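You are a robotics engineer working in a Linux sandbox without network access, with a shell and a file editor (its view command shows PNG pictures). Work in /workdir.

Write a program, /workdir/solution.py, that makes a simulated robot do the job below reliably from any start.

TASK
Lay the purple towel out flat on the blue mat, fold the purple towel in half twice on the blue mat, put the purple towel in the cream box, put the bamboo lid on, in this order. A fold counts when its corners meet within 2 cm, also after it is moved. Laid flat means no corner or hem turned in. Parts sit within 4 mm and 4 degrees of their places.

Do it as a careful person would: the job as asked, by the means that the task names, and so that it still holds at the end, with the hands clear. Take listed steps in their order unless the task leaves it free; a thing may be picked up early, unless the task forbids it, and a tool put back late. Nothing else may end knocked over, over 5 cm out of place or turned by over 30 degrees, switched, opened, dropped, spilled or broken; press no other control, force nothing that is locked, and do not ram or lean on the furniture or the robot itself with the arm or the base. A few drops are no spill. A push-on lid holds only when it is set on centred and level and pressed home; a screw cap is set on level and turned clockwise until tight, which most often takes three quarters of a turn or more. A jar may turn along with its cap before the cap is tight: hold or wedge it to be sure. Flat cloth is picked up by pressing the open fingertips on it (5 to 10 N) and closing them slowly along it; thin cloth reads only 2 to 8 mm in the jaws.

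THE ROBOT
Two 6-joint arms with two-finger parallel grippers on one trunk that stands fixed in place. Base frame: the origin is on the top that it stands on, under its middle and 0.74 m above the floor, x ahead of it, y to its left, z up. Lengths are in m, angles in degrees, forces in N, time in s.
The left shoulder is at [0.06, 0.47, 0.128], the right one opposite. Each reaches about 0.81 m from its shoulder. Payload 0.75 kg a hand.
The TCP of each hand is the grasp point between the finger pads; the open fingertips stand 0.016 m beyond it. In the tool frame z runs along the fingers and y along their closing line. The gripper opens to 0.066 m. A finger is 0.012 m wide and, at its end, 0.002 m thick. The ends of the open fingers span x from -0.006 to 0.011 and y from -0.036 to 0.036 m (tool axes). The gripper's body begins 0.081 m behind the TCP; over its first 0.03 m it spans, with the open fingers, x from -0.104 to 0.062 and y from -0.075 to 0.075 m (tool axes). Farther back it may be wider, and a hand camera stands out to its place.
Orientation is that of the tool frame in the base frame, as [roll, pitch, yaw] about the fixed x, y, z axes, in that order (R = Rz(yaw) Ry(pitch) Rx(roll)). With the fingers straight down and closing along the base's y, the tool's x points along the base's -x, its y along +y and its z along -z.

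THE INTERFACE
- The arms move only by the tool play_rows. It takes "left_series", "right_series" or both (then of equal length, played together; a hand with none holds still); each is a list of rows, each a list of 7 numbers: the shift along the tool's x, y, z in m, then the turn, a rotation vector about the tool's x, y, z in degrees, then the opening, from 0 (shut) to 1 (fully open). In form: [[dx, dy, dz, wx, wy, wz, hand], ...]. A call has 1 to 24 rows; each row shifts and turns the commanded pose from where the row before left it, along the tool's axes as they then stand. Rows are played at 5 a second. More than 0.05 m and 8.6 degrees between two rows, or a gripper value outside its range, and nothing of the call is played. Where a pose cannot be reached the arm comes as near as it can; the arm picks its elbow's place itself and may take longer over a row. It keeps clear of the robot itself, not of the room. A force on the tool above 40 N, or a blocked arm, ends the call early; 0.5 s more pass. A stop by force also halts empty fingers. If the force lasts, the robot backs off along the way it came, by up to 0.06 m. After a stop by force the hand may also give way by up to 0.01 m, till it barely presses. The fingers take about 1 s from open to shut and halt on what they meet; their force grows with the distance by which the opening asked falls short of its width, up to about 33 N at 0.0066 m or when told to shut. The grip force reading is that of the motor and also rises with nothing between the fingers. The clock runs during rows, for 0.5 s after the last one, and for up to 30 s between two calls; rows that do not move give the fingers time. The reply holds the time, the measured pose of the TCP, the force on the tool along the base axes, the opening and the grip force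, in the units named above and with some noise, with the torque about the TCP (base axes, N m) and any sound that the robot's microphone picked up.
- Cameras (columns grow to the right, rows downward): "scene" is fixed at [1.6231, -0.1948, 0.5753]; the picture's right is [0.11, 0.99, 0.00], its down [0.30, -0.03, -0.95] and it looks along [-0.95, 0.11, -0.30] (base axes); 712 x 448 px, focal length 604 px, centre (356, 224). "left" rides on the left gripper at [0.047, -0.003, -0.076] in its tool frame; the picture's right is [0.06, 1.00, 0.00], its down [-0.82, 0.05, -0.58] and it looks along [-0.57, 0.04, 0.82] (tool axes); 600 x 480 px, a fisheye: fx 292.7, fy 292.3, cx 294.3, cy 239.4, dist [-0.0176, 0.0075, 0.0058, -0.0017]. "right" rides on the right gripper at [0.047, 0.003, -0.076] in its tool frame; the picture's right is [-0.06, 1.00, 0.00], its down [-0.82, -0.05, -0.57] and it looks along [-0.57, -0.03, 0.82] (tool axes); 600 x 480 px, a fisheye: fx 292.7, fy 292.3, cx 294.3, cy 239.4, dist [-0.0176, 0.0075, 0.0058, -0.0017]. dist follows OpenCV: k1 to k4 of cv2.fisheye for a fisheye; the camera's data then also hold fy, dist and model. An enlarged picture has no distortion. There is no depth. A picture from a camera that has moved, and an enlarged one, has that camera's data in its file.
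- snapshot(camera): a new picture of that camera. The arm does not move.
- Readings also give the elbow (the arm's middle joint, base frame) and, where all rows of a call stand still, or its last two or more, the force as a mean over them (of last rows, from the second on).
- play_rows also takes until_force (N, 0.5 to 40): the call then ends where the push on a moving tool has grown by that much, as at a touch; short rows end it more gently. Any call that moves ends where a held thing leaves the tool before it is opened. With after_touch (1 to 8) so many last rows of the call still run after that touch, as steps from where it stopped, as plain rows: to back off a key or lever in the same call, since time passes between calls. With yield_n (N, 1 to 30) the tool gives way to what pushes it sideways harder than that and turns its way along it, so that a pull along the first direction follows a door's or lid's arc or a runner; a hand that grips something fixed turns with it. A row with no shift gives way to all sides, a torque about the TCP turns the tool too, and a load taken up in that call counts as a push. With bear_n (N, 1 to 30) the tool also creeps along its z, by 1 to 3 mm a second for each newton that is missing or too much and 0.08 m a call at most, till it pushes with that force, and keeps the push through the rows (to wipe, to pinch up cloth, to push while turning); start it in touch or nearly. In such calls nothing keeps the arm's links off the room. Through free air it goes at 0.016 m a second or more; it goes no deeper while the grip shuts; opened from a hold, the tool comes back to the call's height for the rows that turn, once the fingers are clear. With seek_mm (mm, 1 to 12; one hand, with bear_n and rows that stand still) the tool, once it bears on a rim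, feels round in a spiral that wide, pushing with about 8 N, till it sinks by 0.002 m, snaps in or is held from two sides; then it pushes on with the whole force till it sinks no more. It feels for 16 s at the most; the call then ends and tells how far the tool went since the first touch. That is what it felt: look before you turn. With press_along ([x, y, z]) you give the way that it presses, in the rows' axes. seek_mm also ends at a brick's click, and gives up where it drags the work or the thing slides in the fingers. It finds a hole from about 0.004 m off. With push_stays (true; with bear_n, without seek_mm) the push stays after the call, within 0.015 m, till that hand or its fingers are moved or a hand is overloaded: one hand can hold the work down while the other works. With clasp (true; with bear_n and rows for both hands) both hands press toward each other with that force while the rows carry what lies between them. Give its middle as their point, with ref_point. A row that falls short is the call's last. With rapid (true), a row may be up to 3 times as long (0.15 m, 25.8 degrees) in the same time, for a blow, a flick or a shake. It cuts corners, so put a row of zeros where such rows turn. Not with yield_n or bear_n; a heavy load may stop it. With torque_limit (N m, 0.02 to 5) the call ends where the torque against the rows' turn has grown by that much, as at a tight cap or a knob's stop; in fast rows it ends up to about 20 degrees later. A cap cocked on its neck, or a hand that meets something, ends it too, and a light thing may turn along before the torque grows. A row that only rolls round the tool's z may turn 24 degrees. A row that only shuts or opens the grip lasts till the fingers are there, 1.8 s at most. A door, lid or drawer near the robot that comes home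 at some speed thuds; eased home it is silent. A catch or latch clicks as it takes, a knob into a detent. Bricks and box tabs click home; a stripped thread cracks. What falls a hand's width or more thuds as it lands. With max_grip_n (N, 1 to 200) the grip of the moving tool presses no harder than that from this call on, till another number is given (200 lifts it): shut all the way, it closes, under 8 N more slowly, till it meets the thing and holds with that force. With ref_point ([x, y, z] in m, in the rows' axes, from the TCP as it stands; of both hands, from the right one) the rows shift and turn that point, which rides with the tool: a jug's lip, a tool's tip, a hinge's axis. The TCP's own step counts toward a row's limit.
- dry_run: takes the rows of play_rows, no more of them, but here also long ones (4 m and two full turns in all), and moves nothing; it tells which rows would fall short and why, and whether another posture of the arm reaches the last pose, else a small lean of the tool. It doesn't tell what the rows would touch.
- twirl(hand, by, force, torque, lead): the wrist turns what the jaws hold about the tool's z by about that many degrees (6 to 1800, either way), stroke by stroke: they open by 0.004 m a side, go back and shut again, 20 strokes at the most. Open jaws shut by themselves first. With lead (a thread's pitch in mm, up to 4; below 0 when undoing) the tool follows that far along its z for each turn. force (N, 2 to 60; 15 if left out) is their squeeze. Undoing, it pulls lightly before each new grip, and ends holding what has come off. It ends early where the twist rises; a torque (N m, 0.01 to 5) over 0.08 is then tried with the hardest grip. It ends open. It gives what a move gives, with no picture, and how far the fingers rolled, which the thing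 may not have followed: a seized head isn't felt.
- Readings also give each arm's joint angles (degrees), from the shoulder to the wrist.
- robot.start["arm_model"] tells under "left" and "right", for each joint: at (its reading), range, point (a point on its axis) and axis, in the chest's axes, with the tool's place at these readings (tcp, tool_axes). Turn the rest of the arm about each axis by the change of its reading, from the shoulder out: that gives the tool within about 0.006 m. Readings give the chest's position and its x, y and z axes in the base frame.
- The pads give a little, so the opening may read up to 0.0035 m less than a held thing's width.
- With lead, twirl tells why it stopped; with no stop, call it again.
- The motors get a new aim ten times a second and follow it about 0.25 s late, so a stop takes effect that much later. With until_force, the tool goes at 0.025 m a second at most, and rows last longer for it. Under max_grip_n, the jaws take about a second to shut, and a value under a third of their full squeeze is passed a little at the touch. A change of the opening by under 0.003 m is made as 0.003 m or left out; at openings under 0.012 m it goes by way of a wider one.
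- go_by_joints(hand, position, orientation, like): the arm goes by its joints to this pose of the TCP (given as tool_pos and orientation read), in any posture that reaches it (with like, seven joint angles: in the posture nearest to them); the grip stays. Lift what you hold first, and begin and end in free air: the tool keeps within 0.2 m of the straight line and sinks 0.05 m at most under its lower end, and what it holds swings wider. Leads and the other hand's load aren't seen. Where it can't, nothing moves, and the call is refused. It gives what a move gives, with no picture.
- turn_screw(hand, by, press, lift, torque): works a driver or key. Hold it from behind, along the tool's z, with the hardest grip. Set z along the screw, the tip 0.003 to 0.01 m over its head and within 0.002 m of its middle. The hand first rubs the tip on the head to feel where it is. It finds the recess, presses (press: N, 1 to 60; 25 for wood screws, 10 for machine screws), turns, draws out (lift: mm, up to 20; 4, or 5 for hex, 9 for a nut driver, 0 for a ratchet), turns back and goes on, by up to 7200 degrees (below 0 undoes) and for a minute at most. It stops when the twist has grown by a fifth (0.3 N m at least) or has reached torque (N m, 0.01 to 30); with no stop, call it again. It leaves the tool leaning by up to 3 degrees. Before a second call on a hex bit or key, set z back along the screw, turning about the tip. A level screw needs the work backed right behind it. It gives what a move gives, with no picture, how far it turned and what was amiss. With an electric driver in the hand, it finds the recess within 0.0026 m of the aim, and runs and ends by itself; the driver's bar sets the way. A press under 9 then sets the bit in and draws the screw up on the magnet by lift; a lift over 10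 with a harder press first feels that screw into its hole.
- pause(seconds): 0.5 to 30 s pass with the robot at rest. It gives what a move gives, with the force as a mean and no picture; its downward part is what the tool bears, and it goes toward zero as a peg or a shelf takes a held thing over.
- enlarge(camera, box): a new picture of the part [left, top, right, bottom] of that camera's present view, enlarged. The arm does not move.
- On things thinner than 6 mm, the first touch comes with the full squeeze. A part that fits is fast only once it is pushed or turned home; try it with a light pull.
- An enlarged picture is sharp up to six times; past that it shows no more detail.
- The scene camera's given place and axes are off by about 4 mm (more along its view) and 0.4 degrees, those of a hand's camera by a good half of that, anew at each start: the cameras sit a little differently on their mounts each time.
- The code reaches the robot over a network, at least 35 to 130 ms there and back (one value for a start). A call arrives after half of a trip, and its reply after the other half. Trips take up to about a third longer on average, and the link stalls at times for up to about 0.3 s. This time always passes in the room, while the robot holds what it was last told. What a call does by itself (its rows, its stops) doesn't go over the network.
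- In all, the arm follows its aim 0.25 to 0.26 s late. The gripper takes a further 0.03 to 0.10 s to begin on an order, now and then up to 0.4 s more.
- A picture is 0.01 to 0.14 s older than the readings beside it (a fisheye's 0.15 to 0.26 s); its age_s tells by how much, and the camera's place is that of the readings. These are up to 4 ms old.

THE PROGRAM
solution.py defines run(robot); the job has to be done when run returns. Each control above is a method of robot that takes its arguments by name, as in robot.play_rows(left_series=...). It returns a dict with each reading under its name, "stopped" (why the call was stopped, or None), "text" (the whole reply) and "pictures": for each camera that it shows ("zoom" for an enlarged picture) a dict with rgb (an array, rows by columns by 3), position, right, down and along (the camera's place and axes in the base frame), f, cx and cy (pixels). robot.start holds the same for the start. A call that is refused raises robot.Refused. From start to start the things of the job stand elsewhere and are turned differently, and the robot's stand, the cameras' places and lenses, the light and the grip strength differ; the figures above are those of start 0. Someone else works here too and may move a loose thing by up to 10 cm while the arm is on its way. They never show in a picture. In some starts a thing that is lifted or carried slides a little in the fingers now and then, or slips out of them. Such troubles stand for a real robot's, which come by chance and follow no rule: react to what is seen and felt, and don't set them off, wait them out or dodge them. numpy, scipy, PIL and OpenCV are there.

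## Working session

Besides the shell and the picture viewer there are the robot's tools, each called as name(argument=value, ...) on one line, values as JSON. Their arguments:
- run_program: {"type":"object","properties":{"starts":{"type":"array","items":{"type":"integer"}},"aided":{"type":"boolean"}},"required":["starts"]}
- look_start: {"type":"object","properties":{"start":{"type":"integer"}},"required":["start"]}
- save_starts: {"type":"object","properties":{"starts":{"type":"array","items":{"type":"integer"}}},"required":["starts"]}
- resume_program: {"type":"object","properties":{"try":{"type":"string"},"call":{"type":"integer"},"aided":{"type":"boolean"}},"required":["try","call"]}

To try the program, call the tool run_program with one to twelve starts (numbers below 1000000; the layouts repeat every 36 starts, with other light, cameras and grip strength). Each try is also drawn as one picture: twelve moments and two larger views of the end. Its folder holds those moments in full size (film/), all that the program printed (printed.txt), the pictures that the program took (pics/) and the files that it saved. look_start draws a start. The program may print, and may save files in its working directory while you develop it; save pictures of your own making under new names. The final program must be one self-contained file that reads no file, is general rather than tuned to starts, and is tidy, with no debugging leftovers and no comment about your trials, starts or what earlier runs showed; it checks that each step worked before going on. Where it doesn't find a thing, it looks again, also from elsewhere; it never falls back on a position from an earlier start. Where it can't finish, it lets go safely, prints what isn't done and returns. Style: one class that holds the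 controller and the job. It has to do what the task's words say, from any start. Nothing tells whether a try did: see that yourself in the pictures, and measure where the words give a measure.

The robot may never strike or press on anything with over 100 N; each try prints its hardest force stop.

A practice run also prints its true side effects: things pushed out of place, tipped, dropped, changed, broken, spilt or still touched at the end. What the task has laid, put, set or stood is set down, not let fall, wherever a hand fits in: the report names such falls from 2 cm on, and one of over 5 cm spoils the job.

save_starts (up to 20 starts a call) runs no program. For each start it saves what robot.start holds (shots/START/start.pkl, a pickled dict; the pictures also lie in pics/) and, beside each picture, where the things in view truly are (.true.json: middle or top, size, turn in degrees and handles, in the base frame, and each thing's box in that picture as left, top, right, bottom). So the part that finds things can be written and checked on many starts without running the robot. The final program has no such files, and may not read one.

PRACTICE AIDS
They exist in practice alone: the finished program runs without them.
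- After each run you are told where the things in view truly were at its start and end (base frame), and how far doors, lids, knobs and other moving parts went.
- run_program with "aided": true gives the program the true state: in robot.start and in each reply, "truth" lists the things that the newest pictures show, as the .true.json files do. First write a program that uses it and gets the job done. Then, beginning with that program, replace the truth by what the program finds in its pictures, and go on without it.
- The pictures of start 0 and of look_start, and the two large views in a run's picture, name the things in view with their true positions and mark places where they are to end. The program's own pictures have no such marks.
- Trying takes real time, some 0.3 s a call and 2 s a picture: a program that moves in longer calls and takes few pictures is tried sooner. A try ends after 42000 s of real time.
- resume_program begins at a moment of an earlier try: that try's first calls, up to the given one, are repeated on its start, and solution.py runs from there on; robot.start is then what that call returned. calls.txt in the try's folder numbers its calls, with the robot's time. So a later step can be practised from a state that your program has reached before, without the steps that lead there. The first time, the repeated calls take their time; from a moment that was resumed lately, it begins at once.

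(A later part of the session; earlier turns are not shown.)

```bash
cd /workdir && wc -l dev/core.py dev/sight.py dev/job.py dev/devjob.py && cat dev/mk.sh && cat dev/core.py
```

```text
  382 dev/core.py
  211 dev/sight.py
  667 dev/job.py
  101 dev/devjob.py
 1361 total
#!/bin/bash
# mk.sh clean | dev [extra]
cd /workdir
if [ "$1" = clean ]; then cat dev/core.py dev/sight.py dev/job.py > solution.py; else cat dev/core.py dev/sight.py dev/job.py dev/devjob.py $2 > solution.py; fi
python -m py_compile solution.py && python -m pyflakes solution.py 2>/dev/null | head
from itertools import combinations
from types import SimpleNamespace

import cv2
import numpy as np
from scipy.ndimage import gaussian_filter, gaussian_filter1d, maximum_filter1d
from scipy.optimize import least_squares
from scipy.spatial import cKDTree
from scipy.spatial.transform import Rotation

HANDS = ("left", "right")
SHOULDER = {"left": np.array([0.06, 0.47, 0.128]), "right": np.array([0.06, -0.47, 0.128])}
UPPER_ARM, FOREARM, WRIST_TO_TCP, TCP_TO_TIP = 0.3059, 0.3, 0.2, 0.016
FULL_OPENING = 0.066
FINGER_CORNER = (0.0075, 0.034)
MOST_LEAN = 26
FINGERS_DOWN = np.diag([-1.0, 1.0, -1.0])
OFFSET_SPREAD = np.array([0.015, 0.012, 0.012, 0.05, 0.03, 0.05, 0.01, 0.01, 0.003])
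PLAY_SPREAD = np.repeat([0.0012, 0.004], 3)
MARKS = 100

MAT_HALF = np.array([0.185, 0.23])
GRID_HALF, GRID_STEP = np.array([0.16, 0.2]), 0.04
TABLE_TINT = np.array([-0.075, -0.035])

TOWEL_WIDTH, TOWEL_LENGTH, LAYER = 0.297, 0.396, 0.0055
FLAT = (0.389, 0.287)
FOLDED_ONCE, FOLDED_TWICE = (0.393, 0.143), (0.189, 0.142)
EDGE_INSET, EDGE_BITE, EDGE_GRIP, HELD_HEM = 0.018, 0.012, 0.7, 0.031
STACK_INSET, STACK_ROOM, STACK_HELD, STACK_LEAST = 0.06, 0.065, 0.012, 0.0096
SCOOP_TILTS, CARRY_TILT = (19, 20.5, 22, 24, 26.5, *[28] * 8), 21
LAYING = [(0.08, 0.25), (0.08, 0.18), (0.062, 0.148), (0.012, 0.1), (-0.035, 0.068), (-0.052, 0.054), (-0.027, 0.025)]

CASE_HALF, OPENING_HALF = np.array([0.124, 0.099]), np.array([0.12, 0.095])
RIM_HEIGHT, PLATE, PLUG, KNOB_GRIP = 0.055, 0.005, 0.007, 0.008

PARKING = {"left": ((0.3, 0.42), 0.25, 0), "right": ((0.28, -0.36), 0.24, 20)}
CLEAR_HEIGHT, LID_CARRY = 0.11, 0.105

CELL = 0.002
PLAN = np.stack(np.meshgrid(np.arange(0.0, 0.66, CELL), np.arange(-0.8, 0.8, CELL), indexing="ij"), -1)
WORKTOP = (np.abs(PLAN - [0.34, 0]) < [0.26, 0.64]).all(-1)


class Setback(Exception):
    """A step did not work out."""


# ---------------------------------------------------------------- geometry
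# A hand's pose is [x, y, z, yaw, lean_x, lean_y]: the point between its fingertips, the heading
# of its camera (the jaws close across it), and how far the fingers are swung toward +x and +y.

def rotation(vector):
    return Rotation.from_rotvec(np.asarray(vector, float)).as_matrix()


def turn(degrees):
    return rotation([0, 0, np.radians(degrees)])


def heading(degrees):
    return np.array([np.cos(np.radians(degrees)), np.sin(np.radians(degrees))])


def bearing(vector):
    return float(np.degrees(np.arctan2(vector[1], vector[0])))


def wrap(degrees, period=360.0):
    return (degrees + period / 2) % period - period / 2


def unit(vector):
    return vector / (np.linalg.norm(vector, axis=-1, keepdims=True) + 1e-12)


def across(vector):
    return np.array([-vector[1], vector[0]])


def axes_of(pose):
    return rotation(np.radians([pose[5], -pose[4], 0])) @ turn(pose[3]) @ FINGERS_DOWN


def pose_of(hand, tip, axes):
    lean = unit(axes[:2, 2]) * np.degrees(np.arccos(np.clip(-axes[2, 2], -1, 1)))
    upright = rotation(np.radians([lean[1], -lean[0], 0])).T @ axes
    arm = bearing(tip - SHOULDER[hand])
    return np.array([*tip, arm + wrap(bearing(-upright[:, 0]) - arm), *lean])


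def skeleton(hand, tcp, axes):
    """The arm's six joints with its tool at this pose: a point of each one's axis, and the axes."""
    shoulder, wrist = SHOULDER[hand], tcp - WRIST_TO_TCP * axes[:, 2]
    span = np.clip(np.linalg.norm(wrist - shoulder), 0.05, UPPER_ARM + FOREARM - 1e-4)
    hinge = unit(np.cross([0, 0, 1], wrist - shoulder))
    lift = np.arccos((UPPER_ARM**2 + span**2 - FOREARM**2) / (2 * UPPER_ARM * span))
    elbow = shoulder + UPPER_ARM * rotation(-lift * hinge) @ unit(wrist - shoulder)
    forearm = unit(wrist - elbow)
    return (np.array([shoulder, shoulder, elbow, wrist, wrist, wrist]),
            np.array([[0, 0, 1], hinge, hinge, forearm, unit(np.cross(forearm, axes[:, 2])), axes[:, 2]]))


def error_model(hand, tcp, axes):
    """The tool's shift and turn per unit of offset in each joint and of shift in the arm's foot."""
    points, spins = skeleton(hand, tcp, axes)
    return np.hstack([np.hstack([np.cross(spins, tcp - points), spins]).T, np.eye(6, 3)])


def within_reach(hand, pose):
    """Whether the arm gets to the pose with some room to spare in every joint."""
    axes = axes_of(pose)
    points, spins = skeleton(hand, pose[:3] - TCP_TO_TIP * axes[:, 2], axes)
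    forearm = spins[3] @ axes
    span, rise = np.linalg.norm(points[3] - points[0]), (points[2, 2] - points[0, 2]) / UPPER_ARM
    bend, roll = np.degrees(np.arccos(np.clip(forearm[2], -1, 1))), bearing(forearm[:2] * [-1, 1])
    return bool(0.17 < span < 0.588 and rise > 0.225 and 12 < bend < 119 and abs(roll) < 166)


def posture(hand, spot, height, yaw, level=False, standoff=0.0):
    """The most upright pose that reaches the point, or points at it from a standoff.

    Level: with both fingertips equally high, if it can."""
    out = unit(np.asarray(spot) - SHOULDER[hand][:2])
    yaw = bearing(out) + wrap(yaw - bearing(out))
    along = heading(yaw) * np.sign(heading(yaw) @ out + 1e-9)
    for way, most in [(along, MOST_LEAN + 1)] * level + [(out, 95)]:
        for lean in np.arange(0, most, 2.0):
            pose = np.array([*spot, height, yaw, *(way * lean)])
            pose[:3] -= standoff * axes_of(pose)[:, 2]
            if within_reach(hand, pose):
                return pose
    raise Setback(f"a place is out of the {hand} hand's reach")


def level_yaw(hand, spot, yaw):
    """The yaw nearest to this one at which both fingertips get down on the spot without much lean."""
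    out = np.asarray(spot) - SHOULDER[hand][:2]
    for trial in np.linspace(yaw, yaw + wrap(bearing(out) - yaw, 180), 16):
        if abs(posture(hand, spot, 0.01, trial, True)[4:] @ across(heading(trial))) < 1:
            break
    return trial


def swung(hand, pose, lean):
    """The pose with as much of this further lean as the arm allows."""
    poses = [pose + [0, 0, 0, 0, *(share * np.asarray(lean))] for share in np.linspace(1, 0, 11)]
    return next((pose for pose in poses if within_reach(hand, pose)), pose)


def pinning(pin, inward, opening, tilt):
    """The right hand's pose and grip with its inner fingertip at the pin, and the outer one lower by the tilt."""
    middle = pin - opening / 2 * np.array([*heading(tilt)[0] * inward, heading(tilt)[1]])
    return np.array([*middle, bearing(inward) - 90, *tilt * inward, opening / FULL_OPENING])


def read_pose(reading, hand):
    axes = Rotation.from_euler("xyz", reading[hand + "_orientation"], degrees=True).as_matrix()
    return np.array(reading[hand + "_tool_pos"], float), axes


def with_sag(hand, tcp, axes):
    """The aim that lets the soft arm come to rest at this pose."""
    out = tcp[:2] - SHOULDER[hand][:2]
    return tcp + [0, 0, 0.055 * out @ out], rotation([*across(out) * -0.058, 0]) @ axes


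# ---------------------------------------------------------------- pictures

def make_view(picture, cast=(0.0, 0.0)):
    """A picture with its camera, its log brightness and its red and blue tints against green."""
    u, _, vt = np.linalg.svd(np.array([picture["right"], picture["down"], picture["along"]]).T)
    logs = np.log(cv2.GaussianBlur(picture["rgb"].astype(np.float32), (0, 0), 1.0) + 4)
    return SimpleNamespace(
        rgb=picture["rgb"], at=np.array(picture["position"], float), axes=u @ vt,
        focal=np.array([picture["f"], picture.get("fy", picture["f"])]),
        centre=np.array([picture["cx"], picture["cy"]]),
        fisheye=np.array(picture["dist"]) if picture.get("model") == "fisheye" else None,
        light=logs[..., 1], red=logs[..., 0] - logs[..., 1] - np.float32(cast[0]),
        blue=logs[..., 2] - logs[..., 1] - np.float32(cast[1]))


def lens_gain(view, angle):
    return np.polyval([*view.fisheye[::-1], 1.0], np.minimum(angle**2, 2.5))


def project(view, points):
    local = (np.asarray(points, float) - view.at) @ view.axes
    if view.fisheye is None:
        return local[..., :2] / np.maximum(local[..., 2:], 1e-6) * view.focal + view.centre
    angle = np.arctan2(np.linalg.norm(local[..., :2], axis=-1, keepdims=True), local[..., 2:])
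    return unit(local[..., :2]) * angle * lens_gain(view, angle) * view.focal + view.centre


def rays(view, pixels):
    flat = (np.asarray(pixels, float) - view.centre) / view.focal
    if view.fisheye is None:
        return unit(np.concatenate([flat, np.ones_like(flat[..., :1])], -1)) @ view.axes.T
    angle = radius = np.linalg.norm(flat, axis=-1, keepdims=True)
    for _ in range(4):
        angle = radius / lens_gain(view, angle)
    return np.concatenate([unit(flat) * np.sin(angle), np.cos(angle)], -1) @ view.axes.T


def on_level(view, pixels, height=0.0):
    """Where the pixels' rays meet a level plane (x, y)."""
    ray = rays(view, pixels)
    return view.at[:2] + ray[..., :2] * (height - view.at[2]) / np.minimum(ray[..., 2:], -1e-3)


def sample(image, pixels):
    """The image's values at an array of pixels; 0 outside it."""
    pixels = np.asarray(pixels, np.float32)
    flat = pixels.reshape(-1, 2)
    rows = np.zeros((len(flat) // 1024 + 1, 1024, 2), np.float32)
    rows.reshape(-1, 2)[:len(flat)] = flat
    values = cv2.remap(image.astype(np.float32), rows, None, cv2.INTER_LINEAR)
    return values.reshape(-1, *image.shape[2:])[:len(flat)].reshape(*pixels.shape[:-1], *image.shape[2:])


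def morph(mask, operation, size):
    disc = cv2.getStructuringElement(cv2.MORPH_ELLIPSE, (size, size))
    return cv2.morphologyEx(mask.astype(np.uint8), operation, disc) > 0


def lit(view, share):
    return view.light > np.percentile(view.light[::4, ::4], 95) + np.log(share)


def mat_mask(view):
    mask = (view.blue - view.red > 0.15) & (view.red < 0.1 * view.blue) & (view.blue > 0.06) & lit(view, 0.3)
    return morph(morph(mask, cv2.MORPH_CLOSE, 3), cv2.MORPH_OPEN, 5)


def table_mask(view):
    mask = np.hypot(view.red - TABLE_TINT[0], view.blue - TABLE_TINT[1]) < 0.05
    mask |= (view.rgb.min(-1) > 230) & ~towel_mask(view)
    return morph(mask & lit(view, 0.45), cv2.MORPH_OPEN, 3)


def towel_mask(view, dimmest=0.42):
    mask = (view.red > 0.03) & (view.red > 0.17 * view.blue) & (view.blue > 0.07) & (view.red + view.blue > 0.15)
    bright = view.light + view.blue > np.percentile(view.light[::4, ::4], 95) + np.log(dimmest)
    glaring = (view.rgb[..., ::2].min(-1) > 244) & (np.minimum(view.red, view.blue) > 0.025)
    return morph(mask & bright | glaring, cv2.MORPH_OPEN, 3)


def colour_cast(view):
    """How far this camera's rendering of the table top lies from the table's own tint."""
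    x, y = np.meshgrid(np.arange(0.08, 0.52, 0.005), np.arange(-0.58, 0.58, 0.005))
    pixels = project(view, np.stack([x, y, 0 * x], -1))
    pixels = pixels[sample(lit(view, 0.55), pixels) > 0.99]
    clipped = sample(view.rgb.max(-1), pixels) > 250
    casts = (sample(np.dstack([view.red, view.blue]), pixels) - TABLE_TINT) * ~clipped[:, None]
    bins = np.arange(-0.2, 0.201, 0.005)
    counts = gaussian_filter(np.histogram2d(*casts.T, bins=(bins, bins), weights=1 - 0.9 * clipped)[0], 3)
    choices = np.stack(np.meshgrid(bins[:-1], bins[:-1], indexing="ij"), -1) + 0.0025
    counts = (counts + 1e-6) * np.exp(-(choices**2).sum(-1) / 0.02)
    return choices[np.unravel_index(counts.argmax(), counts.shape)]


def crests(response, normal, where):
    """Sub-pixel maxima of a response along its normals: rows of x, y, normal x, normal y."""
    y, x = np.nonzero(where)
    at, normal = np.stack([x, y], -1), normal[y, x]
    before, here, after = sample(response, at - normal), response[y, x], sample(response, at + normal)
    shift = 0.5 * (before - after) / np.minimum(before - 2 * here + after, -1e-9)
    return np.hstack([at + normal * shift[:, None], normal])[(here >= before) & (here > after)]


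def edges(image, where, least):
    slope = np.dstack([cv2.Sobel(image, -1, 1, 0), cv2.Sobel(image, -1, 0, 1)]) / 8
    size = np.linalg.norm(slope, axis=-1)
    return crests(size, unit(slope), where & (size > least))


def mat_marks(view):
    """Points on the mat's outline and on its printed lines."""
    mat = mat_mask(view)
    grey = view.rgb[..., 0].astype(np.float32) + view.rgb[..., 1]
    border = morph(mat, cv2.MORPH_DILATE, 9) & morph(table_mask(view), cv2.MORPH_DILATE, 9)
    outline = edges(cv2.GaussianBlur(grey, (0, 0), 1.2), border, 8)
    smooth = cv2.GaussianBlur(np.log(grey + 8), (0, 0), 1.5)
    xx, xy, yy = (cv2.Sobel(smooth, -1, *order) / 4 for order in ((2, 0), (1, 1), (0, 2)))
    ridge, angle = np.hypot((xx - yy) / 2, xy) - (xx + yy) / 2, 0.5 * np.arctan2(-2 * xy, yy - xx)
    inside = morph(mat, cv2.MORPH_ERODE, 9) & (ridge > 0.006)
    return outline, crests(ridge, np.dstack([np.cos(angle), np.sin(angle)]), inside)


def thin(rows, most):
    return rows[::len(rows) // most + 1]


def move_view(view, pivot, error):
    """The view with its camera shifted by error[:3] and turned about the pivot by error[3:]."""
    spin = rotation(error[3:6])
    return SimpleNamespace(**{**vars(view), "at": pivot + error[:3] + spin @ (view.at - pivot), "axes": spin @ view.axes})


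def fit_to_mat(view, pivot, guess, variance, mat):
    """The camera's error (shift, turn about the pivot) that puts the mat's lines in their places.

    Gives it with its covariance, or None. The guess and its covariance weigh in."""
    outline, lines = mat_marks(view)
    marks = np.vstack([thin(outline, 400), thin(lines, 1200)])
    printed = np.arange(len(marks)) >= len(thin(outline, 400))
    to_mat = turn(mat[2]).T
    seen = move_view(view, pivot, guess)
    spot = (on_level(seen, marks[:, :2]) - mat[:2]) @ to_mat[:2, :2].T
    along = marks[:, :2] + marks[:, [3, 2]] * [-1, 1]
    run = unit((on_level(seen, along) - mat[:2]) @ to_mat[:2, :2].T - spot)
    keep = (np.abs(spot) < MAT_HALF + 0.09).all(1) & (np.abs(run).max(1) > 0.95) & (rays(seen, marks[:, :2])[:, 2] < -0.3)
    if keep.sum() < 120:
        return None
    ray, printed = rays(view, marks[keep, :2]), printed[keep]
    sheet = unit(np.cross(ray, rays(view, along[keep])))
    fixed = np.abs(run[keep]).argmin(1)
    index = np.arange(len(ray))
    scale, whiten = np.sqrt(np.diag(variance)), np.linalg.inv(np.linalg.cholesky(variance))

    def slant(spin):
        misses = (sheet @ (to_mat @ rotation(spin)).T)[index, 1 - fixed]
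        return np.concatenate([misses / 0.05, (spin - guess[3:]) / scale[3:]])

    def misses(error):
        """How far each mark lies from its nearest line, in metres and in pixels."""
        spin = rotation(error[3:])
        eye = to_mat @ (pivot + error[:3] + spin @ (view.at - pivot) - [*mat[:2], 0])
        way = ray @ (to_mat @ spin).T
        down = np.minimum(way[:, 2], -1e-3)
        place = eye[fixed] - way[index, fixed] * eye[2] / down
        line = np.clip(np.round(place / GRID_STEP) * GRID_STEP, -GRID_HALF[fixed], GRID_HALF[fixed])
        line = np.where(printed, line, np.sign(place) * MAT_HALF[fixed])
        return line - place, (line - place) * down / np.hypot(line - eye[fixed], eye[2]) * view.focal[0]

    def cost(error, width):
        miss = misses(error)[1] / width
        return np.concatenate([np.sign(miss) * np.sqrt(np.log1p(miss**2) * min(MARKS / len(miss), 0.25)), whiten @ (error - guess)])

    def on_outline(error):
        gaps = [misses(error)[0][~printed & (fixed == axis)] for axis in (0, 1)]
        return error + [*to_mat[:2, :2].T @ [np.median(gap) if len(gap) > 10 else 0 for gap in gaps], 0, 0, 0, 0]

    results = []
    upright = np.concatenate([guess[:3], least_squares(slant, guess[3:], loss="soft_l1", x_scale=0.01).x])
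    for error in (guess, on_outline(upright), upright, on_outline(guess)):
        for width in (6.0, 2.0, 0.8):
            fit = least_squares(cost, error, args=(width,), x_scale=scale, max_nfev=12, ftol=1e-3)
            error = fit.x
        good = np.abs(misses(error)[1]) < 1.2
        sides = [good[~printed & (fixed == axis)] for axis in (0, 1)]
        edge_share = min(side.mean() if len(side) > 20 else 1 for side in sides)
        plausible = np.linalg.norm(whiten @ (error - guess)) < 7
        if plausible and edge_share > 0.3 and min((good & (fixed == axis)).sum() for axis in (0, 1)) > 30:
            results.append((good.mean(), (error, np.linalg.inv(fit.jac.T @ fit.jac))))
            if good.mean() > 0.7 and edge_share > 0.6:
                break
    share, best = max(results, key=lambda result: result[0], default=(0, None))
    return best if share > 0.5 else None


def mount_shift(view, tcp, axes):
    """The camera's true place against its given one (tool axes), from the open fingers' outer corners."""
    corners = np.array([[FINGER_CORNER[0], side * FINGER_CORNER[1], TCP_TO_TIP] for side in (-1, 1)])
    expected = project(view, tcp + corners @ axes.T)
    dark = ~lit(view, 0.48) & (np.hypot(view.red, view.blue) < 0.16)
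    count, labels = cv2.connectedComponents(morph(dark, cv2.MORPH_OPEN, 3).astype(np.uint8))
    found = []
    for side, pixel in zip((-1, 1), expected):
        x, y = (pixel + [side * 55, 55]).astype(int)
        rows, columns = np.nonzero(labels == max(np.bincount(labels[y - 15:y + 15, x - 15:x + 15].ravel(), minlength=2)[1:].argmax() + 1, 1))
        points = np.stack([columns, rows], -1)
        points = points[np.linalg.norm(points - pixel, axis=1) < 50]
        if len(points) < 200:
            return None
        found.append(points[np.argsort(points @ [side * 0.6, 0.8])[:4]].mean(0))
    sight = rays(view, np.array(found)) @ axes
    eye = (view.at - tcp) @ axes
    normal = np.eye(3) - sight[:, :, None] * sight[:, None, :]
    shift = np.linalg.solve(normal.sum(0), np.einsum("nij,nj->i", normal, corners - eye))
    miss = np.abs(np.einsum("nij,nj->ni", normal, corners - eye - shift)).max()
    return shift if miss < 0.0012 and np.linalg.norm(shift) < 0.012 else None
```

```bash
cd /workdir && sed -n 1,420p dev/job.py
```

```text
class TowelJob:
    """Spreads the towel, folds it twice, puts it in the box and closes the box."""

    def __init__(self, robot):
        self.robot = robot
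        self.reading = robot.start
        self.offsets = {hand: np.zeros(9) for hand in HANDS}
        self.doubt = {hand: np.diag(OFFSET_SPREAD**2) for hand in HANDS}
        self.mat_doubt = np.diag([0.025, 0.025, 0, 0, 0, 0])**2
        self.mounts = {hand: [] for hand in HANDS}
        self.cast = {}
        self.grip = {hand: 1.0 for hand in HANDS}
        self.holding = set()
        self.mat = self.box = self.lid = self.load_at = None
        self.knob_offset = 0.0
        self.just_moved = False
        self.tried_tips = []
        self.area_before = 0.0
        self.undone = ["lay the towel flat", "fold it once", "fold it twice", "put it in the box", "put the lid on"]

    def run(self):
        steps = list(self.undone)
        try:
            self.find_mat()
            self.pack_towel(steps)
            self.close_box()
            self.undone = []
        except (Setback, self.robot.Refused) as problem:
            print(f"Stopped: {problem}.")
        self.recover()
        print("Not done: " + ", ".join(self.undone) + "." if self.undone else "The job is done.")

    # ------------------------------------------------------------ moving

    def pose(self, hand):
        """The hand's pose: its reading, corrected by the joints' offsets."""
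        tcp, axes = read_pose(self.reading, hand)
        error = error_model(hand, tcp, axes) @ self.offsets[hand]
        axes = rotation(error[3:]) @ axes
        return pose_of(hand, tcp + error[:3] + TCP_TO_TIP * axes[:, 2], axes)

    def aim(self, hand, pose):
        axes = axes_of(pose)
        tcp = pose[:3] - TCP_TO_TIP * axes[:, 2]
        error = np.zeros(6)
        for _ in range(2):
            error = error_model(hand, tcp - error[:3], rotation(-error[3:]) @ axes) @ self.offsets[hand]
        return with_sag(hand, tcp - error[:3], rotation(-error[3:]) @ axes)

    def play(self, paths, **options):
        """One call through poses that have the grip as a seventh number."""
        series = {}
        for hand, path in paths.items():
            tcp, axes = self.aim(hand, self.pose(hand))
            rows = series[hand + "_series"] = []
            for pose in path:
                next_tcp, next_axes = self.aim(hand, pose)
                spin = Rotation.from_matrix(axes.T @ next_axes).as_rotvec(degrees=True)
                rows.append([float(value) for value in (*(next_tcp - tcp) @ axes, *spin, np.clip(pose[6], 0, 1))])
                tcp, axes = next_tcp, next_axes
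            self.grip[hand] = rows[-1][6]
        self.reading, self.just_moved = self.robot.play_rows(**series, **options), True
        if "right" in self.holding:
            self.load_at = self.pose("right")
        stopped = self.reading["stopped"]
        if stopped and "left the tool" not in stopped:
            raise Setback(stopped)
        lost = {hand for hand in self.holding if self.reading[hand + "_opening"] < 0.0012}
        if lost:
            self.holding -= lost
            raise Setback("the load slipped out of the fingers")

    def plan(self, ways, grip, step):
        last = {hand: np.append(self.pose(hand), self.grip[hand] if grip is None else grip) for hand in ways}
        paths = {hand: [] for hand in ways}
        for goals in zip(*ways.values()):
            goals = {hand: np.append(goal[:6], last[hand][6]) for hand, goal in zip(ways, goals)}
            changes = [goals[hand] - last[hand] for hand in ways]
            count = 1 + int(max(max(np.linalg.norm(change[:3]) / step,
                                    (abs(change[3]) + np.linalg.norm(change[4:6])) / 8) for change in changes))
            for hand in ways:
                paths[hand] += list(np.linspace(last[hand], goals[hand], count + 1)[1:])
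            last = goals
        return {hand: np.array(path) for hand, path in paths.items()}

    def move(self, ways, grip=None, step=0.04):
        """Lead each hand through its list of poses; the hands pass their waypoints together."""
        failures = 0
        while len(next(iter(ways.values()))):
            paths = self.plan(ways, grip, step)
            self.play({hand: path[:24] for hand, path in paths.items()})
            gaps = np.max([np.linalg.norm((path[:24, :6] - self.pose(hand)) * np.repeat([1, 0.002], 3), axis=1)
                           for hand, path in paths.items()], axis=0)
            arrived = gaps[-1] < 0.03 and not self.reading["stopped"]
            failures += not arrived
            if failures > 3:
                raise Setback("a hand does not get to its place")
            done = len(gaps) if arrived else min(gaps.argmin() + 1, len(gaps) - 1)
            ways = {hand: path[done:] for hand, path in paths.items()}

    def settle(self, goals, within=0.0025):
        """Go to the poses, and again while the joints' friction leaves a hand short of its own."""
        for _ in range(3):
            self.move({hand: [goal] for hand, goal in goals.items()})
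            if all(np.linalg.norm((self.pose(hand) - goal)[:3]) < within for hand, goal in goals.items()):
                break

    def travel(self, goals, grip=1.0):
        """Take empty hands to their poses, above all that stands on the table; an idle hand goes aside."""
        ways = {}
        for hand in HANDS:
            if hand in goals or hand not in self.holding:
                now, goal = self.pose(hand), goals[hand] if hand in goals else posture(hand, *PARKING[hand])
                ends = [pose if pose[2] > CLEAR_HEIGHT else posture(hand, pose[:2], CLEAR_HEIGHT, pose[3]) for pose in (now, goal)]
                if hand in goals or np.linalg.norm((now - goal)[:3]) > 0.03:
                    ways[hand] = [*ends, goal]
        for hand, other in (HANDS, HANDS[::-1]):
            if len(ways) == 2 and np.linalg.norm((self.pose(hand) - ways[other][-1])[:2]) < 0.22:
                self.move({hand: ways.pop(hand)}, grip)
        if ways:
            self.move(ways, grip)

    def release(self, hands, grip, retreat=(0.0, 0.0, 0.05)):
        self.holding -= set(hands)
        self.play({hand: [[*self.pose(hand), grip]] for hand in hands})
        self.move({hand: [self.pose(hand) + [*retreat, 0, 0, 0]] for hand in hands})

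    def recover(self):
        """Set down what the hands still hold, open them and take them out of the way."""
        for step in (self.set_down, lambda: self.travel({})):
            try:
                step()
            except (Setback, self.robot.Refused) as problem:
                print(f"While clearing the hands: {problem}.")
                self.holding.clear()

    def set_down(self):
        if self.holding and self.lid is not None:
            self.put_lid_back()
        elif self.holding:
            ways = {}
            for hand in self.holding:
                now = self.pose(hand)
                y = np.clip(now[1], *self.mat[1] + ([0.16, 0.25] if hand == "left" else [-0.11, -0.08]))
                x = self.mat[0] + (0.07 if now[0] < self.mat[0] else -0.1)
                ways[hand] = [posture(hand, (now[0], y), max(now[2], 0.08), now[3]), posture(hand, (x, y), 0.03, now[3])]
            self.move(ways)
            self.release(list(ways), 0.7)

    # ------------------------------------------------------------ looking

    def picture(self, camera):
        """Pictures lag behind the readings, so the arms come to rest first."""
        if self.just_moved:
            self.reading, self.just_moved = self.robot.pause(seconds=0.5), False
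        picture = self.robot.snapshot(camera=camera)["pictures"][camera]
        if camera not in self.cast:
            self.cast[camera] = colour_cast(make_view(picture))
        return make_view(picture, self.cast[camera])

    def look(self, hand, by_mat=True):
        """A picture of the hand's camera. The mat's lines in it tell the camera's place and the joints' offsets."""
        view = self.picture(hand)
        tcp, axes = read_pose(self.reading, hand)
        if self.reading[hand + "_opening"] > 0.0655 and tcp[2] > 0.2:
            shift = mount_shift(view, tcp, axes)
            if shift is not None:
                self.mounts[hand].append(shift)
        if self.mounts[hand]:
            view.at = view.at + axes @ np.median(self.mounts[hand], axis=0)
        model, doubt = error_model(hand, tcp, axes), self.doubt[hand]
        error, variance = model @ self.offsets[hand], model @ doubt @ model.T + np.diag(PLAY_SPREAD**2) + self.mat_doubt
        fit = fit_to_mat(view, tcp, error, variance, self.mat) if by_mat else None
        view.exact = fit is not None
        if view.exact:
            gain = doubt @ model.T @ np.linalg.inv(variance)
            self.offsets[hand] = self.offsets[hand] + gain @ (fit[0] - error)
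            self.doubt[hand] = doubt - gain @ (variance - fit[1]) @ gain.T
            mat_error = self.mat_doubt @ np.linalg.solve(variance, fit[0] - error)
            self.mat[:2] -= mat_error[:2]
            error, self.mat_doubt = fit[0] - mat_error, np.zeros((6, 6))
        return move_view(view, tcp, error)

    def find_mat(self):
        """Find the mat with the scene camera, and tie both hands' readings to it."""
        for _ in range(3):
            view = self.picture("scene")
            plan = from_above(view, mat_mask(view).astype(np.float32) - table_mask(view), 0.0, 2)
            self.mat, score = match_rectangle(plan, MAT_HALF, (0.2, 0.4, -0.4), WORKTOP, 0.0)
            if score > 0.35:
                break
            self.travel({})
        else:
            raise Setback("the mat is not in sight")
        loose = list(HANDS)
        for offset, height in (((-0.08, 0.0), 0.29), ((-0.02, 0.02), 0.24), ((-0.12, -0.02), 0.2)):
            sides = {"left": (0, 0.16), "right": (0, -0.19)}
            self.travel({hand: posture(hand, self.mat[:2] + offset + sides[hand], height, 0) for hand in HANDS})
            for hand in list(loose):
                if self.look(hand).exact:
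                    loose.remove(hand)
            if not loose:
                return
        raise Setback("a hand's camera does not make out the mat")

    def towel_spots(self):
        """Places to look for the towel: where the scene camera shows it, then all along the table."""
        view = self.picture("scene")
        mask = morph(from_above(view, towel_mask(view, 0.3), 0.01) > 0.5, cv2.MORPH_CLOSE, 9) & WORKTOP
        count, labels, stats, _ = cv2.connectedComponentsWithStats(mask.astype(np.uint8))
        spots = [self.mat[:2] + [0, side] for side in (0.0, 0.3, -0.3)]
        if count > 1 and stats[1:, 4].max() * CELL**2 > 0.004:
            spots.insert(0, PLAN[labels == 1 + stats[1:, 4].argmax()].mean(0))
        return spots

    def hand_for(self, spot):
        return "left" if spot[1] > self.mat[1] - MAT_HALF[1] + 0.05 else "right"

    def survey(self, height):
        """The towel's outline and creases, seen from as many places as it takes."""
        for spot in self.towel_spots():
            aims, views = {self.hand_for(spot): spot - [0.04, 0]}, []
            if abs(spot[1] - self.mat[1]) < 0.15:
                aims = {"left": spot + [-0.06, 0.13], "right": spot + [-0.06, -0.13]}
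            while len(views) < 5:
                self.travel({hand: posture(hand, np.maximum(aim, [0.2, -1]), 0, 0, standoff=0.32) for hand, aim in aims.items()})
                views += [self.look(hand) for hand in aims]
                towel = outline_of(views, height)
                if towel is None or towel.unseen.sum() < 8:
                    break
                unseen = towel.points[towel.unseen]
                missing = unseen[cKDTree([view.at[:2] for view in views]).query(unseen)[0].argmax()]
                aims = {self.hand_for(missing): missing}
            if towel is not None:
                towel.creases = max((creases_of(view, height) for view in views), key=len)
                return towel
        raise Setback("the towel is not in sight")

    def find_case(self, places, height, weights, refine, where, by_mat):
        """The pose of the box or the lid, seen from straight above it by the right hand."""
        for place in places:
            for _ in range(3):
                spot = place[:2] - 0.02 * heading(place[2])
                self.travel({"right": posture("right", spot, 0.255 + height, place[2])})
                view = self.look("right", by_mat)
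                plan = from_above(view, np.where(in_sight(view), warmth(view) - 0.1, 0), height, 2)
                found, score = match_rectangle(np.where(where[::2, ::2], plan, -0.14), CASE_HALF, weights, where & WORKTOP, place[2])
                if score < 0.05:
                    break
                if np.linalg.norm(found[:2] - place[:2]) > 0.035:
                    found[2] = place[2] + np.clip(found[2] - place[2], -25, 25)
                elif abs(found[2] - place[2]) < 12:
                    pose, hits = refine(view, np.array([*found[:2], height, found[2], 0, 0]))
                    if np.sort(hits)[1] > 0.5:
                        return pose, view
                place = found
        raise Setback("the box or the lid is not in sight")

    def places(self, known, sides):
        """Where to look for a thing (x, y, yaw): where it was last seen, then at these distances from the mat."""
        return ([] if known is None else [known[[0, 1, 3]]]) + [np.array([0.33, self.mat[1] + side, 0]) for side in sides]

    def find_box(self):
        self.box, view = self.find_case(self.places(self.box, (-0.36, -0.52, -0.2)), RIM_HEIGHT, (-0.6, 1.6, -1), fit_box,
                                        PLAN[..., 1] < self.mat[1] + MAT_HALF[1], True)
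        return view

    def lid_on_box(self):
        return self.lid is not None and depth_in(self.box, self.load_at[:2]) > -0.02

    def find_lid(self):
        if self.lid_on_box():
            places, height, where = self.places(self.load_at, (-0.36,)), RIM_HEIGHT + PLATE, depth_in(self.box, PLAN) > -0.15
        else:
            places, height, where = self.places(self.lid, (-0.58, -0.42, -0.2)), PLUG + PLATE, depth_in(self.box, PLAN) < 0
        return self.find_case(places, height, (0.6, 0.4, -1), fit_lid, where, False)[0]

    def box_moved(self, before):
        """Whether the box's foot, as the scene camera sees it, has changed since an earlier picture."""
        now = self.picture("scene")
        toward = (PLAN - self.box[:2]) @ unit(now.at[:2] - self.box[:2])
        band = (np.abs(depth_in(self.box, PLAN)) < 0.035) & (toward > 0.02)
        if self.lid is not None:
            band &= depth_in(self.lid, PLAN) < -0.04
        for view in (before, now):
            band &= from_above(view, in_sight(view) & ~morph(towel_mask(view, 0.2), cv2.MORPH_DILATE, 7)) > 0.99
        change = np.abs(from_above(now, warmth(now)) - from_above(before, warmth(before)))[band]
        return band.any() and np.mean(change > 0.1) > 0.1

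    # ------------------------------------------------------------ the towel

    def pack_towel(self, steps):
        """Look at the towel, take the step that its state calls for, and so on until it lies in the box."""
        self.find_box()
        folds = -1
        for _ in range(30):
            towel = self.survey(LAYER * 2**max(folds + 1, 0))
            folds = self.progress(towel, folds)
            self.undone = steps[folds + 1:]
            try:
                (self.spread, self.fold_across, self.fold_along, self.put_in_box)[folds + 1](towel)
                if folds == 2:
                    self.undone = steps[-1:]
                    return
            except Setback as problem:
                print(f"Trying again: {problem}.")
                self.recover()
        raise Setback("the towel does not come to lie as it should")

    def progress(self, towel, folds):
        """The number of good folds that the towel now has, at most one more than before; -1 unless it is flat."""
        quad, _ = quad_of(towel)
        overhang = (np.abs(quad - self.mat[:2]) - MAT_HALF).max()
        if folds >= 1 and lies_folded(towel, FOLDED_TWICE, [0], 0.016):
            return 2
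        if folds >= 0 and lies_folded(towel, FOLDED_ONCE, [0, 1], 0.012) and overhang < 0.06:
            return 1
        square = abs(bearing(quad[1] - quad[0]) - 90) < 8
        return 0 if lies_flat(towel) and overhang < 0.004 and square and quad[:, 0].min() > 0.17 else -1

    def found_again(self, hand, towel, spot, height):
        """A spot by the towel's outline, as the hand's camera now shows it from close by."""
        near = outline_of([self.look(hand)], height)
        shift = near and shift_between(towel, near, spot)
        if shift is None:
            raise Setback("the towel is not where it was")
        return spot + shift

    def pinch(self, towel, spots, grip, layers=1, tilt=0.0):
        """Press the open fingertips on the cloth and close them. Spots: a hand's place and yaw."""
        def pose(hand, height):
            spot, yaw = spots[hand]
            return swung(hand, posture(hand, spot, height, level_yaw(hand, spot, yaw), True), across(heading(yaw)) * tilt)

        hands, top = list(spots), LAYER * layers
        self.travel({hand: pose(hand, 0.05 + top) for hand in hands}, grip)
        spots = {hand: (self.found_again(hand, towel, spot, top), yaw) for hand, (spot, yaw) in spots.items()}
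        self.settle({hand: pose(hand, 0.012 + top) for hand in hands}, 0.003)
        self.move({hand: [pose(hand, 0.003 + 0.5 * top)] for hand in hands})
        rows = [grip] * (2 + 2 * layers) + [0]
        self.play({hand: [[*self.pose(hand), row] for row in rows] for hand in hands}, bear_n=4 + layers)
        self.holding |= set(hands)
        self.move({hand: [pose(hand, 0.04 + top)] for hand in hands}, grip=0)

    def pinch_edge(self, towel, left, right, way):
        """Take a long edge by its two ends; way is 1 for the far edge and -1 for the near one."""
        along = unit(right - left)
        inward = -way * across(along)
        self.pinch(towel, {"left": (left + EDGE_INSET * along + EDGE_BITE * inward, bearing(along)),
                           "right": (right - EDGE_INSET * along + EDGE_BITE * inward, bearing(-along))}, EDGE_GRIP)

    def pair(self, way, y, gap, yaws=(-90, 90)):
        """Poses for both hands, a gap apart, along a list of (x, height)."""
        return {hand: [posture(hand, (x, y + side * gap / 2), height, yaw, height < 0.015) for x, height in way]
                for hand, side, yaw in zip(HANDS, (1, -1), yaws)}

    def towel_place(self):
        """Where the flat towel is to lie: the x of its near edge and the y of its middle."""
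        box_edge = self.box[1] + np.abs(turn(self.box[3])[1, :2]) @ CASE_HALF
        right = max(-0.07, box_edge + 0.03, self.mat[1] - MAT_HALF[1] + 0.025)
        right = min(right, self.mat[1] + MAT_HALF[1] - 0.014 - TOWEL_LENGTH)
        return np.clip(0.2, self.mat[0] - 0.168, self.mat[0] - 0.14), right + TOWEL_LENGTH / 2

    def spread(self, towel):
        """Lay the towel out by a long edge if one lies open; else lay it down by its diagonal, which opens one."""
        edges = open_edges(towel)
        if self.hand_for(towel.points.mean(0)) == "right":
            self.fetch(towel)
        elif edges and towel.area > min(1.05 * self.area_before, 0.85 * TOWEL_LENGTH * TOWEL_WIDTH):
            self.area_before = towel.area
            self.lay_out(towel, *min(edges, key=lambda edge: edge[0])[1:])
        else:
            self.area_before = 0.0
            yaw = self.hang_by_tip(towel)
            self.take_tail()
            self.lay_by_diagonal(yaw)

    def lay_out(self, towel, left, right, way):
        """Hang the towel by a long edge and draw it down on the mat, outward (way 1) or inward (-1)."""
        self.pinch_edge(towel, left, right, way)
        near, y = self.towel_place()
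        gap = min(np.linalg.norm(right - left) + 0.007, TOWEL_LENGTH) - 2 * EDGE_INSET
        end = near + TOWEL_WIDTH / 2 + way * (TOWEL_WIDTH / 2 - HELD_HEM)
        start = np.clip(end - way * 0.35, 0.13, 0.55)
        self.move(self.pair([((left[0] + right[0] + 2 * start) / 4, 0.23), (start, 0.32)], y, gap))
        curve = ((0.265, 0.24), (0.18, 0.19), (0.088, 0.115), (0.02, 0.04), (0.0, 0.012))
        self.move(self.pair([(end - way * rest, height) for rest, height in curve], y, gap))
        self.release(HANDS, 0.5, (0, 0, 0.08))

    def fetch(self, towel):
        """Bring the towel onto the mat from where only the right hand gets at it."""
        self.find_box()
        spot, yaw = towel.points.mean(0), self.box[3]
        if depth_in(self.box, spot) > -0.05:
            local = np.clip((spot - self.box[:2]) @ turn(yaw)[:2, :2], -CASE_HALF + [0.03, 0.07], CASE_HALF - [0.03, 0.07])
            spot = self.box[:2] + turn(yaw)[:2, :2] @ local
        self.travel({"right": posture("right", spot, 0.075, yaw)})
        self.play({"right": [[*self.pose("right"), row] for row in [1] * 23 + [0]]}, bear_n=5)
        self.holding.add("right")
        self.move({"right": [posture("right", spot, 0.42, yaw), posture("right", self.mat[:2] + [-0.05, 0.0], 0.4, 40)]}, grip=0)
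        self.set_down()

    def hang_by_tip(self, towel):
        """Lift the towel by its sharpest tip, and trail its lowest corner out on the mat; gives the hand's yaw.

        That corner flares toward the side of the fingers where the cloth lay, so this side has to trail."""
        def merit(corner):
            tried = sum(np.linalg.norm(corner.at - tip) < 0.12 for tip in self.tried_tips[-2:])
            stretch = max(np.linalg.norm(corner.at - SHOULDER["left"][:2]) - 0.55, 0)
            return corner.sharpness - 0.3 * corner.inward[0] - tried - 5 * stretch

        tips = [corner for corner in corners_of(towel) if np.linalg.norm(corner.at - SHOULDER["left"][:2]) > 0.17]
        far = SimpleNamespace(at=towel.points[towel.points[:, 0].argmax()], inward=np.array([-1.0, 0.0]))
        tip = max(tips, key=merit, default=far)
        self.tried_tips.append(tip.at)
        yaw = wrap(bearing(tip.inward), 180)
        self.pinch(towel, {"left": (tip.at + 0.022 * tip.inward, yaw)}, 1.0)
        hold = -90 if heading(yaw) @ tip.inward > 0 else 85
```

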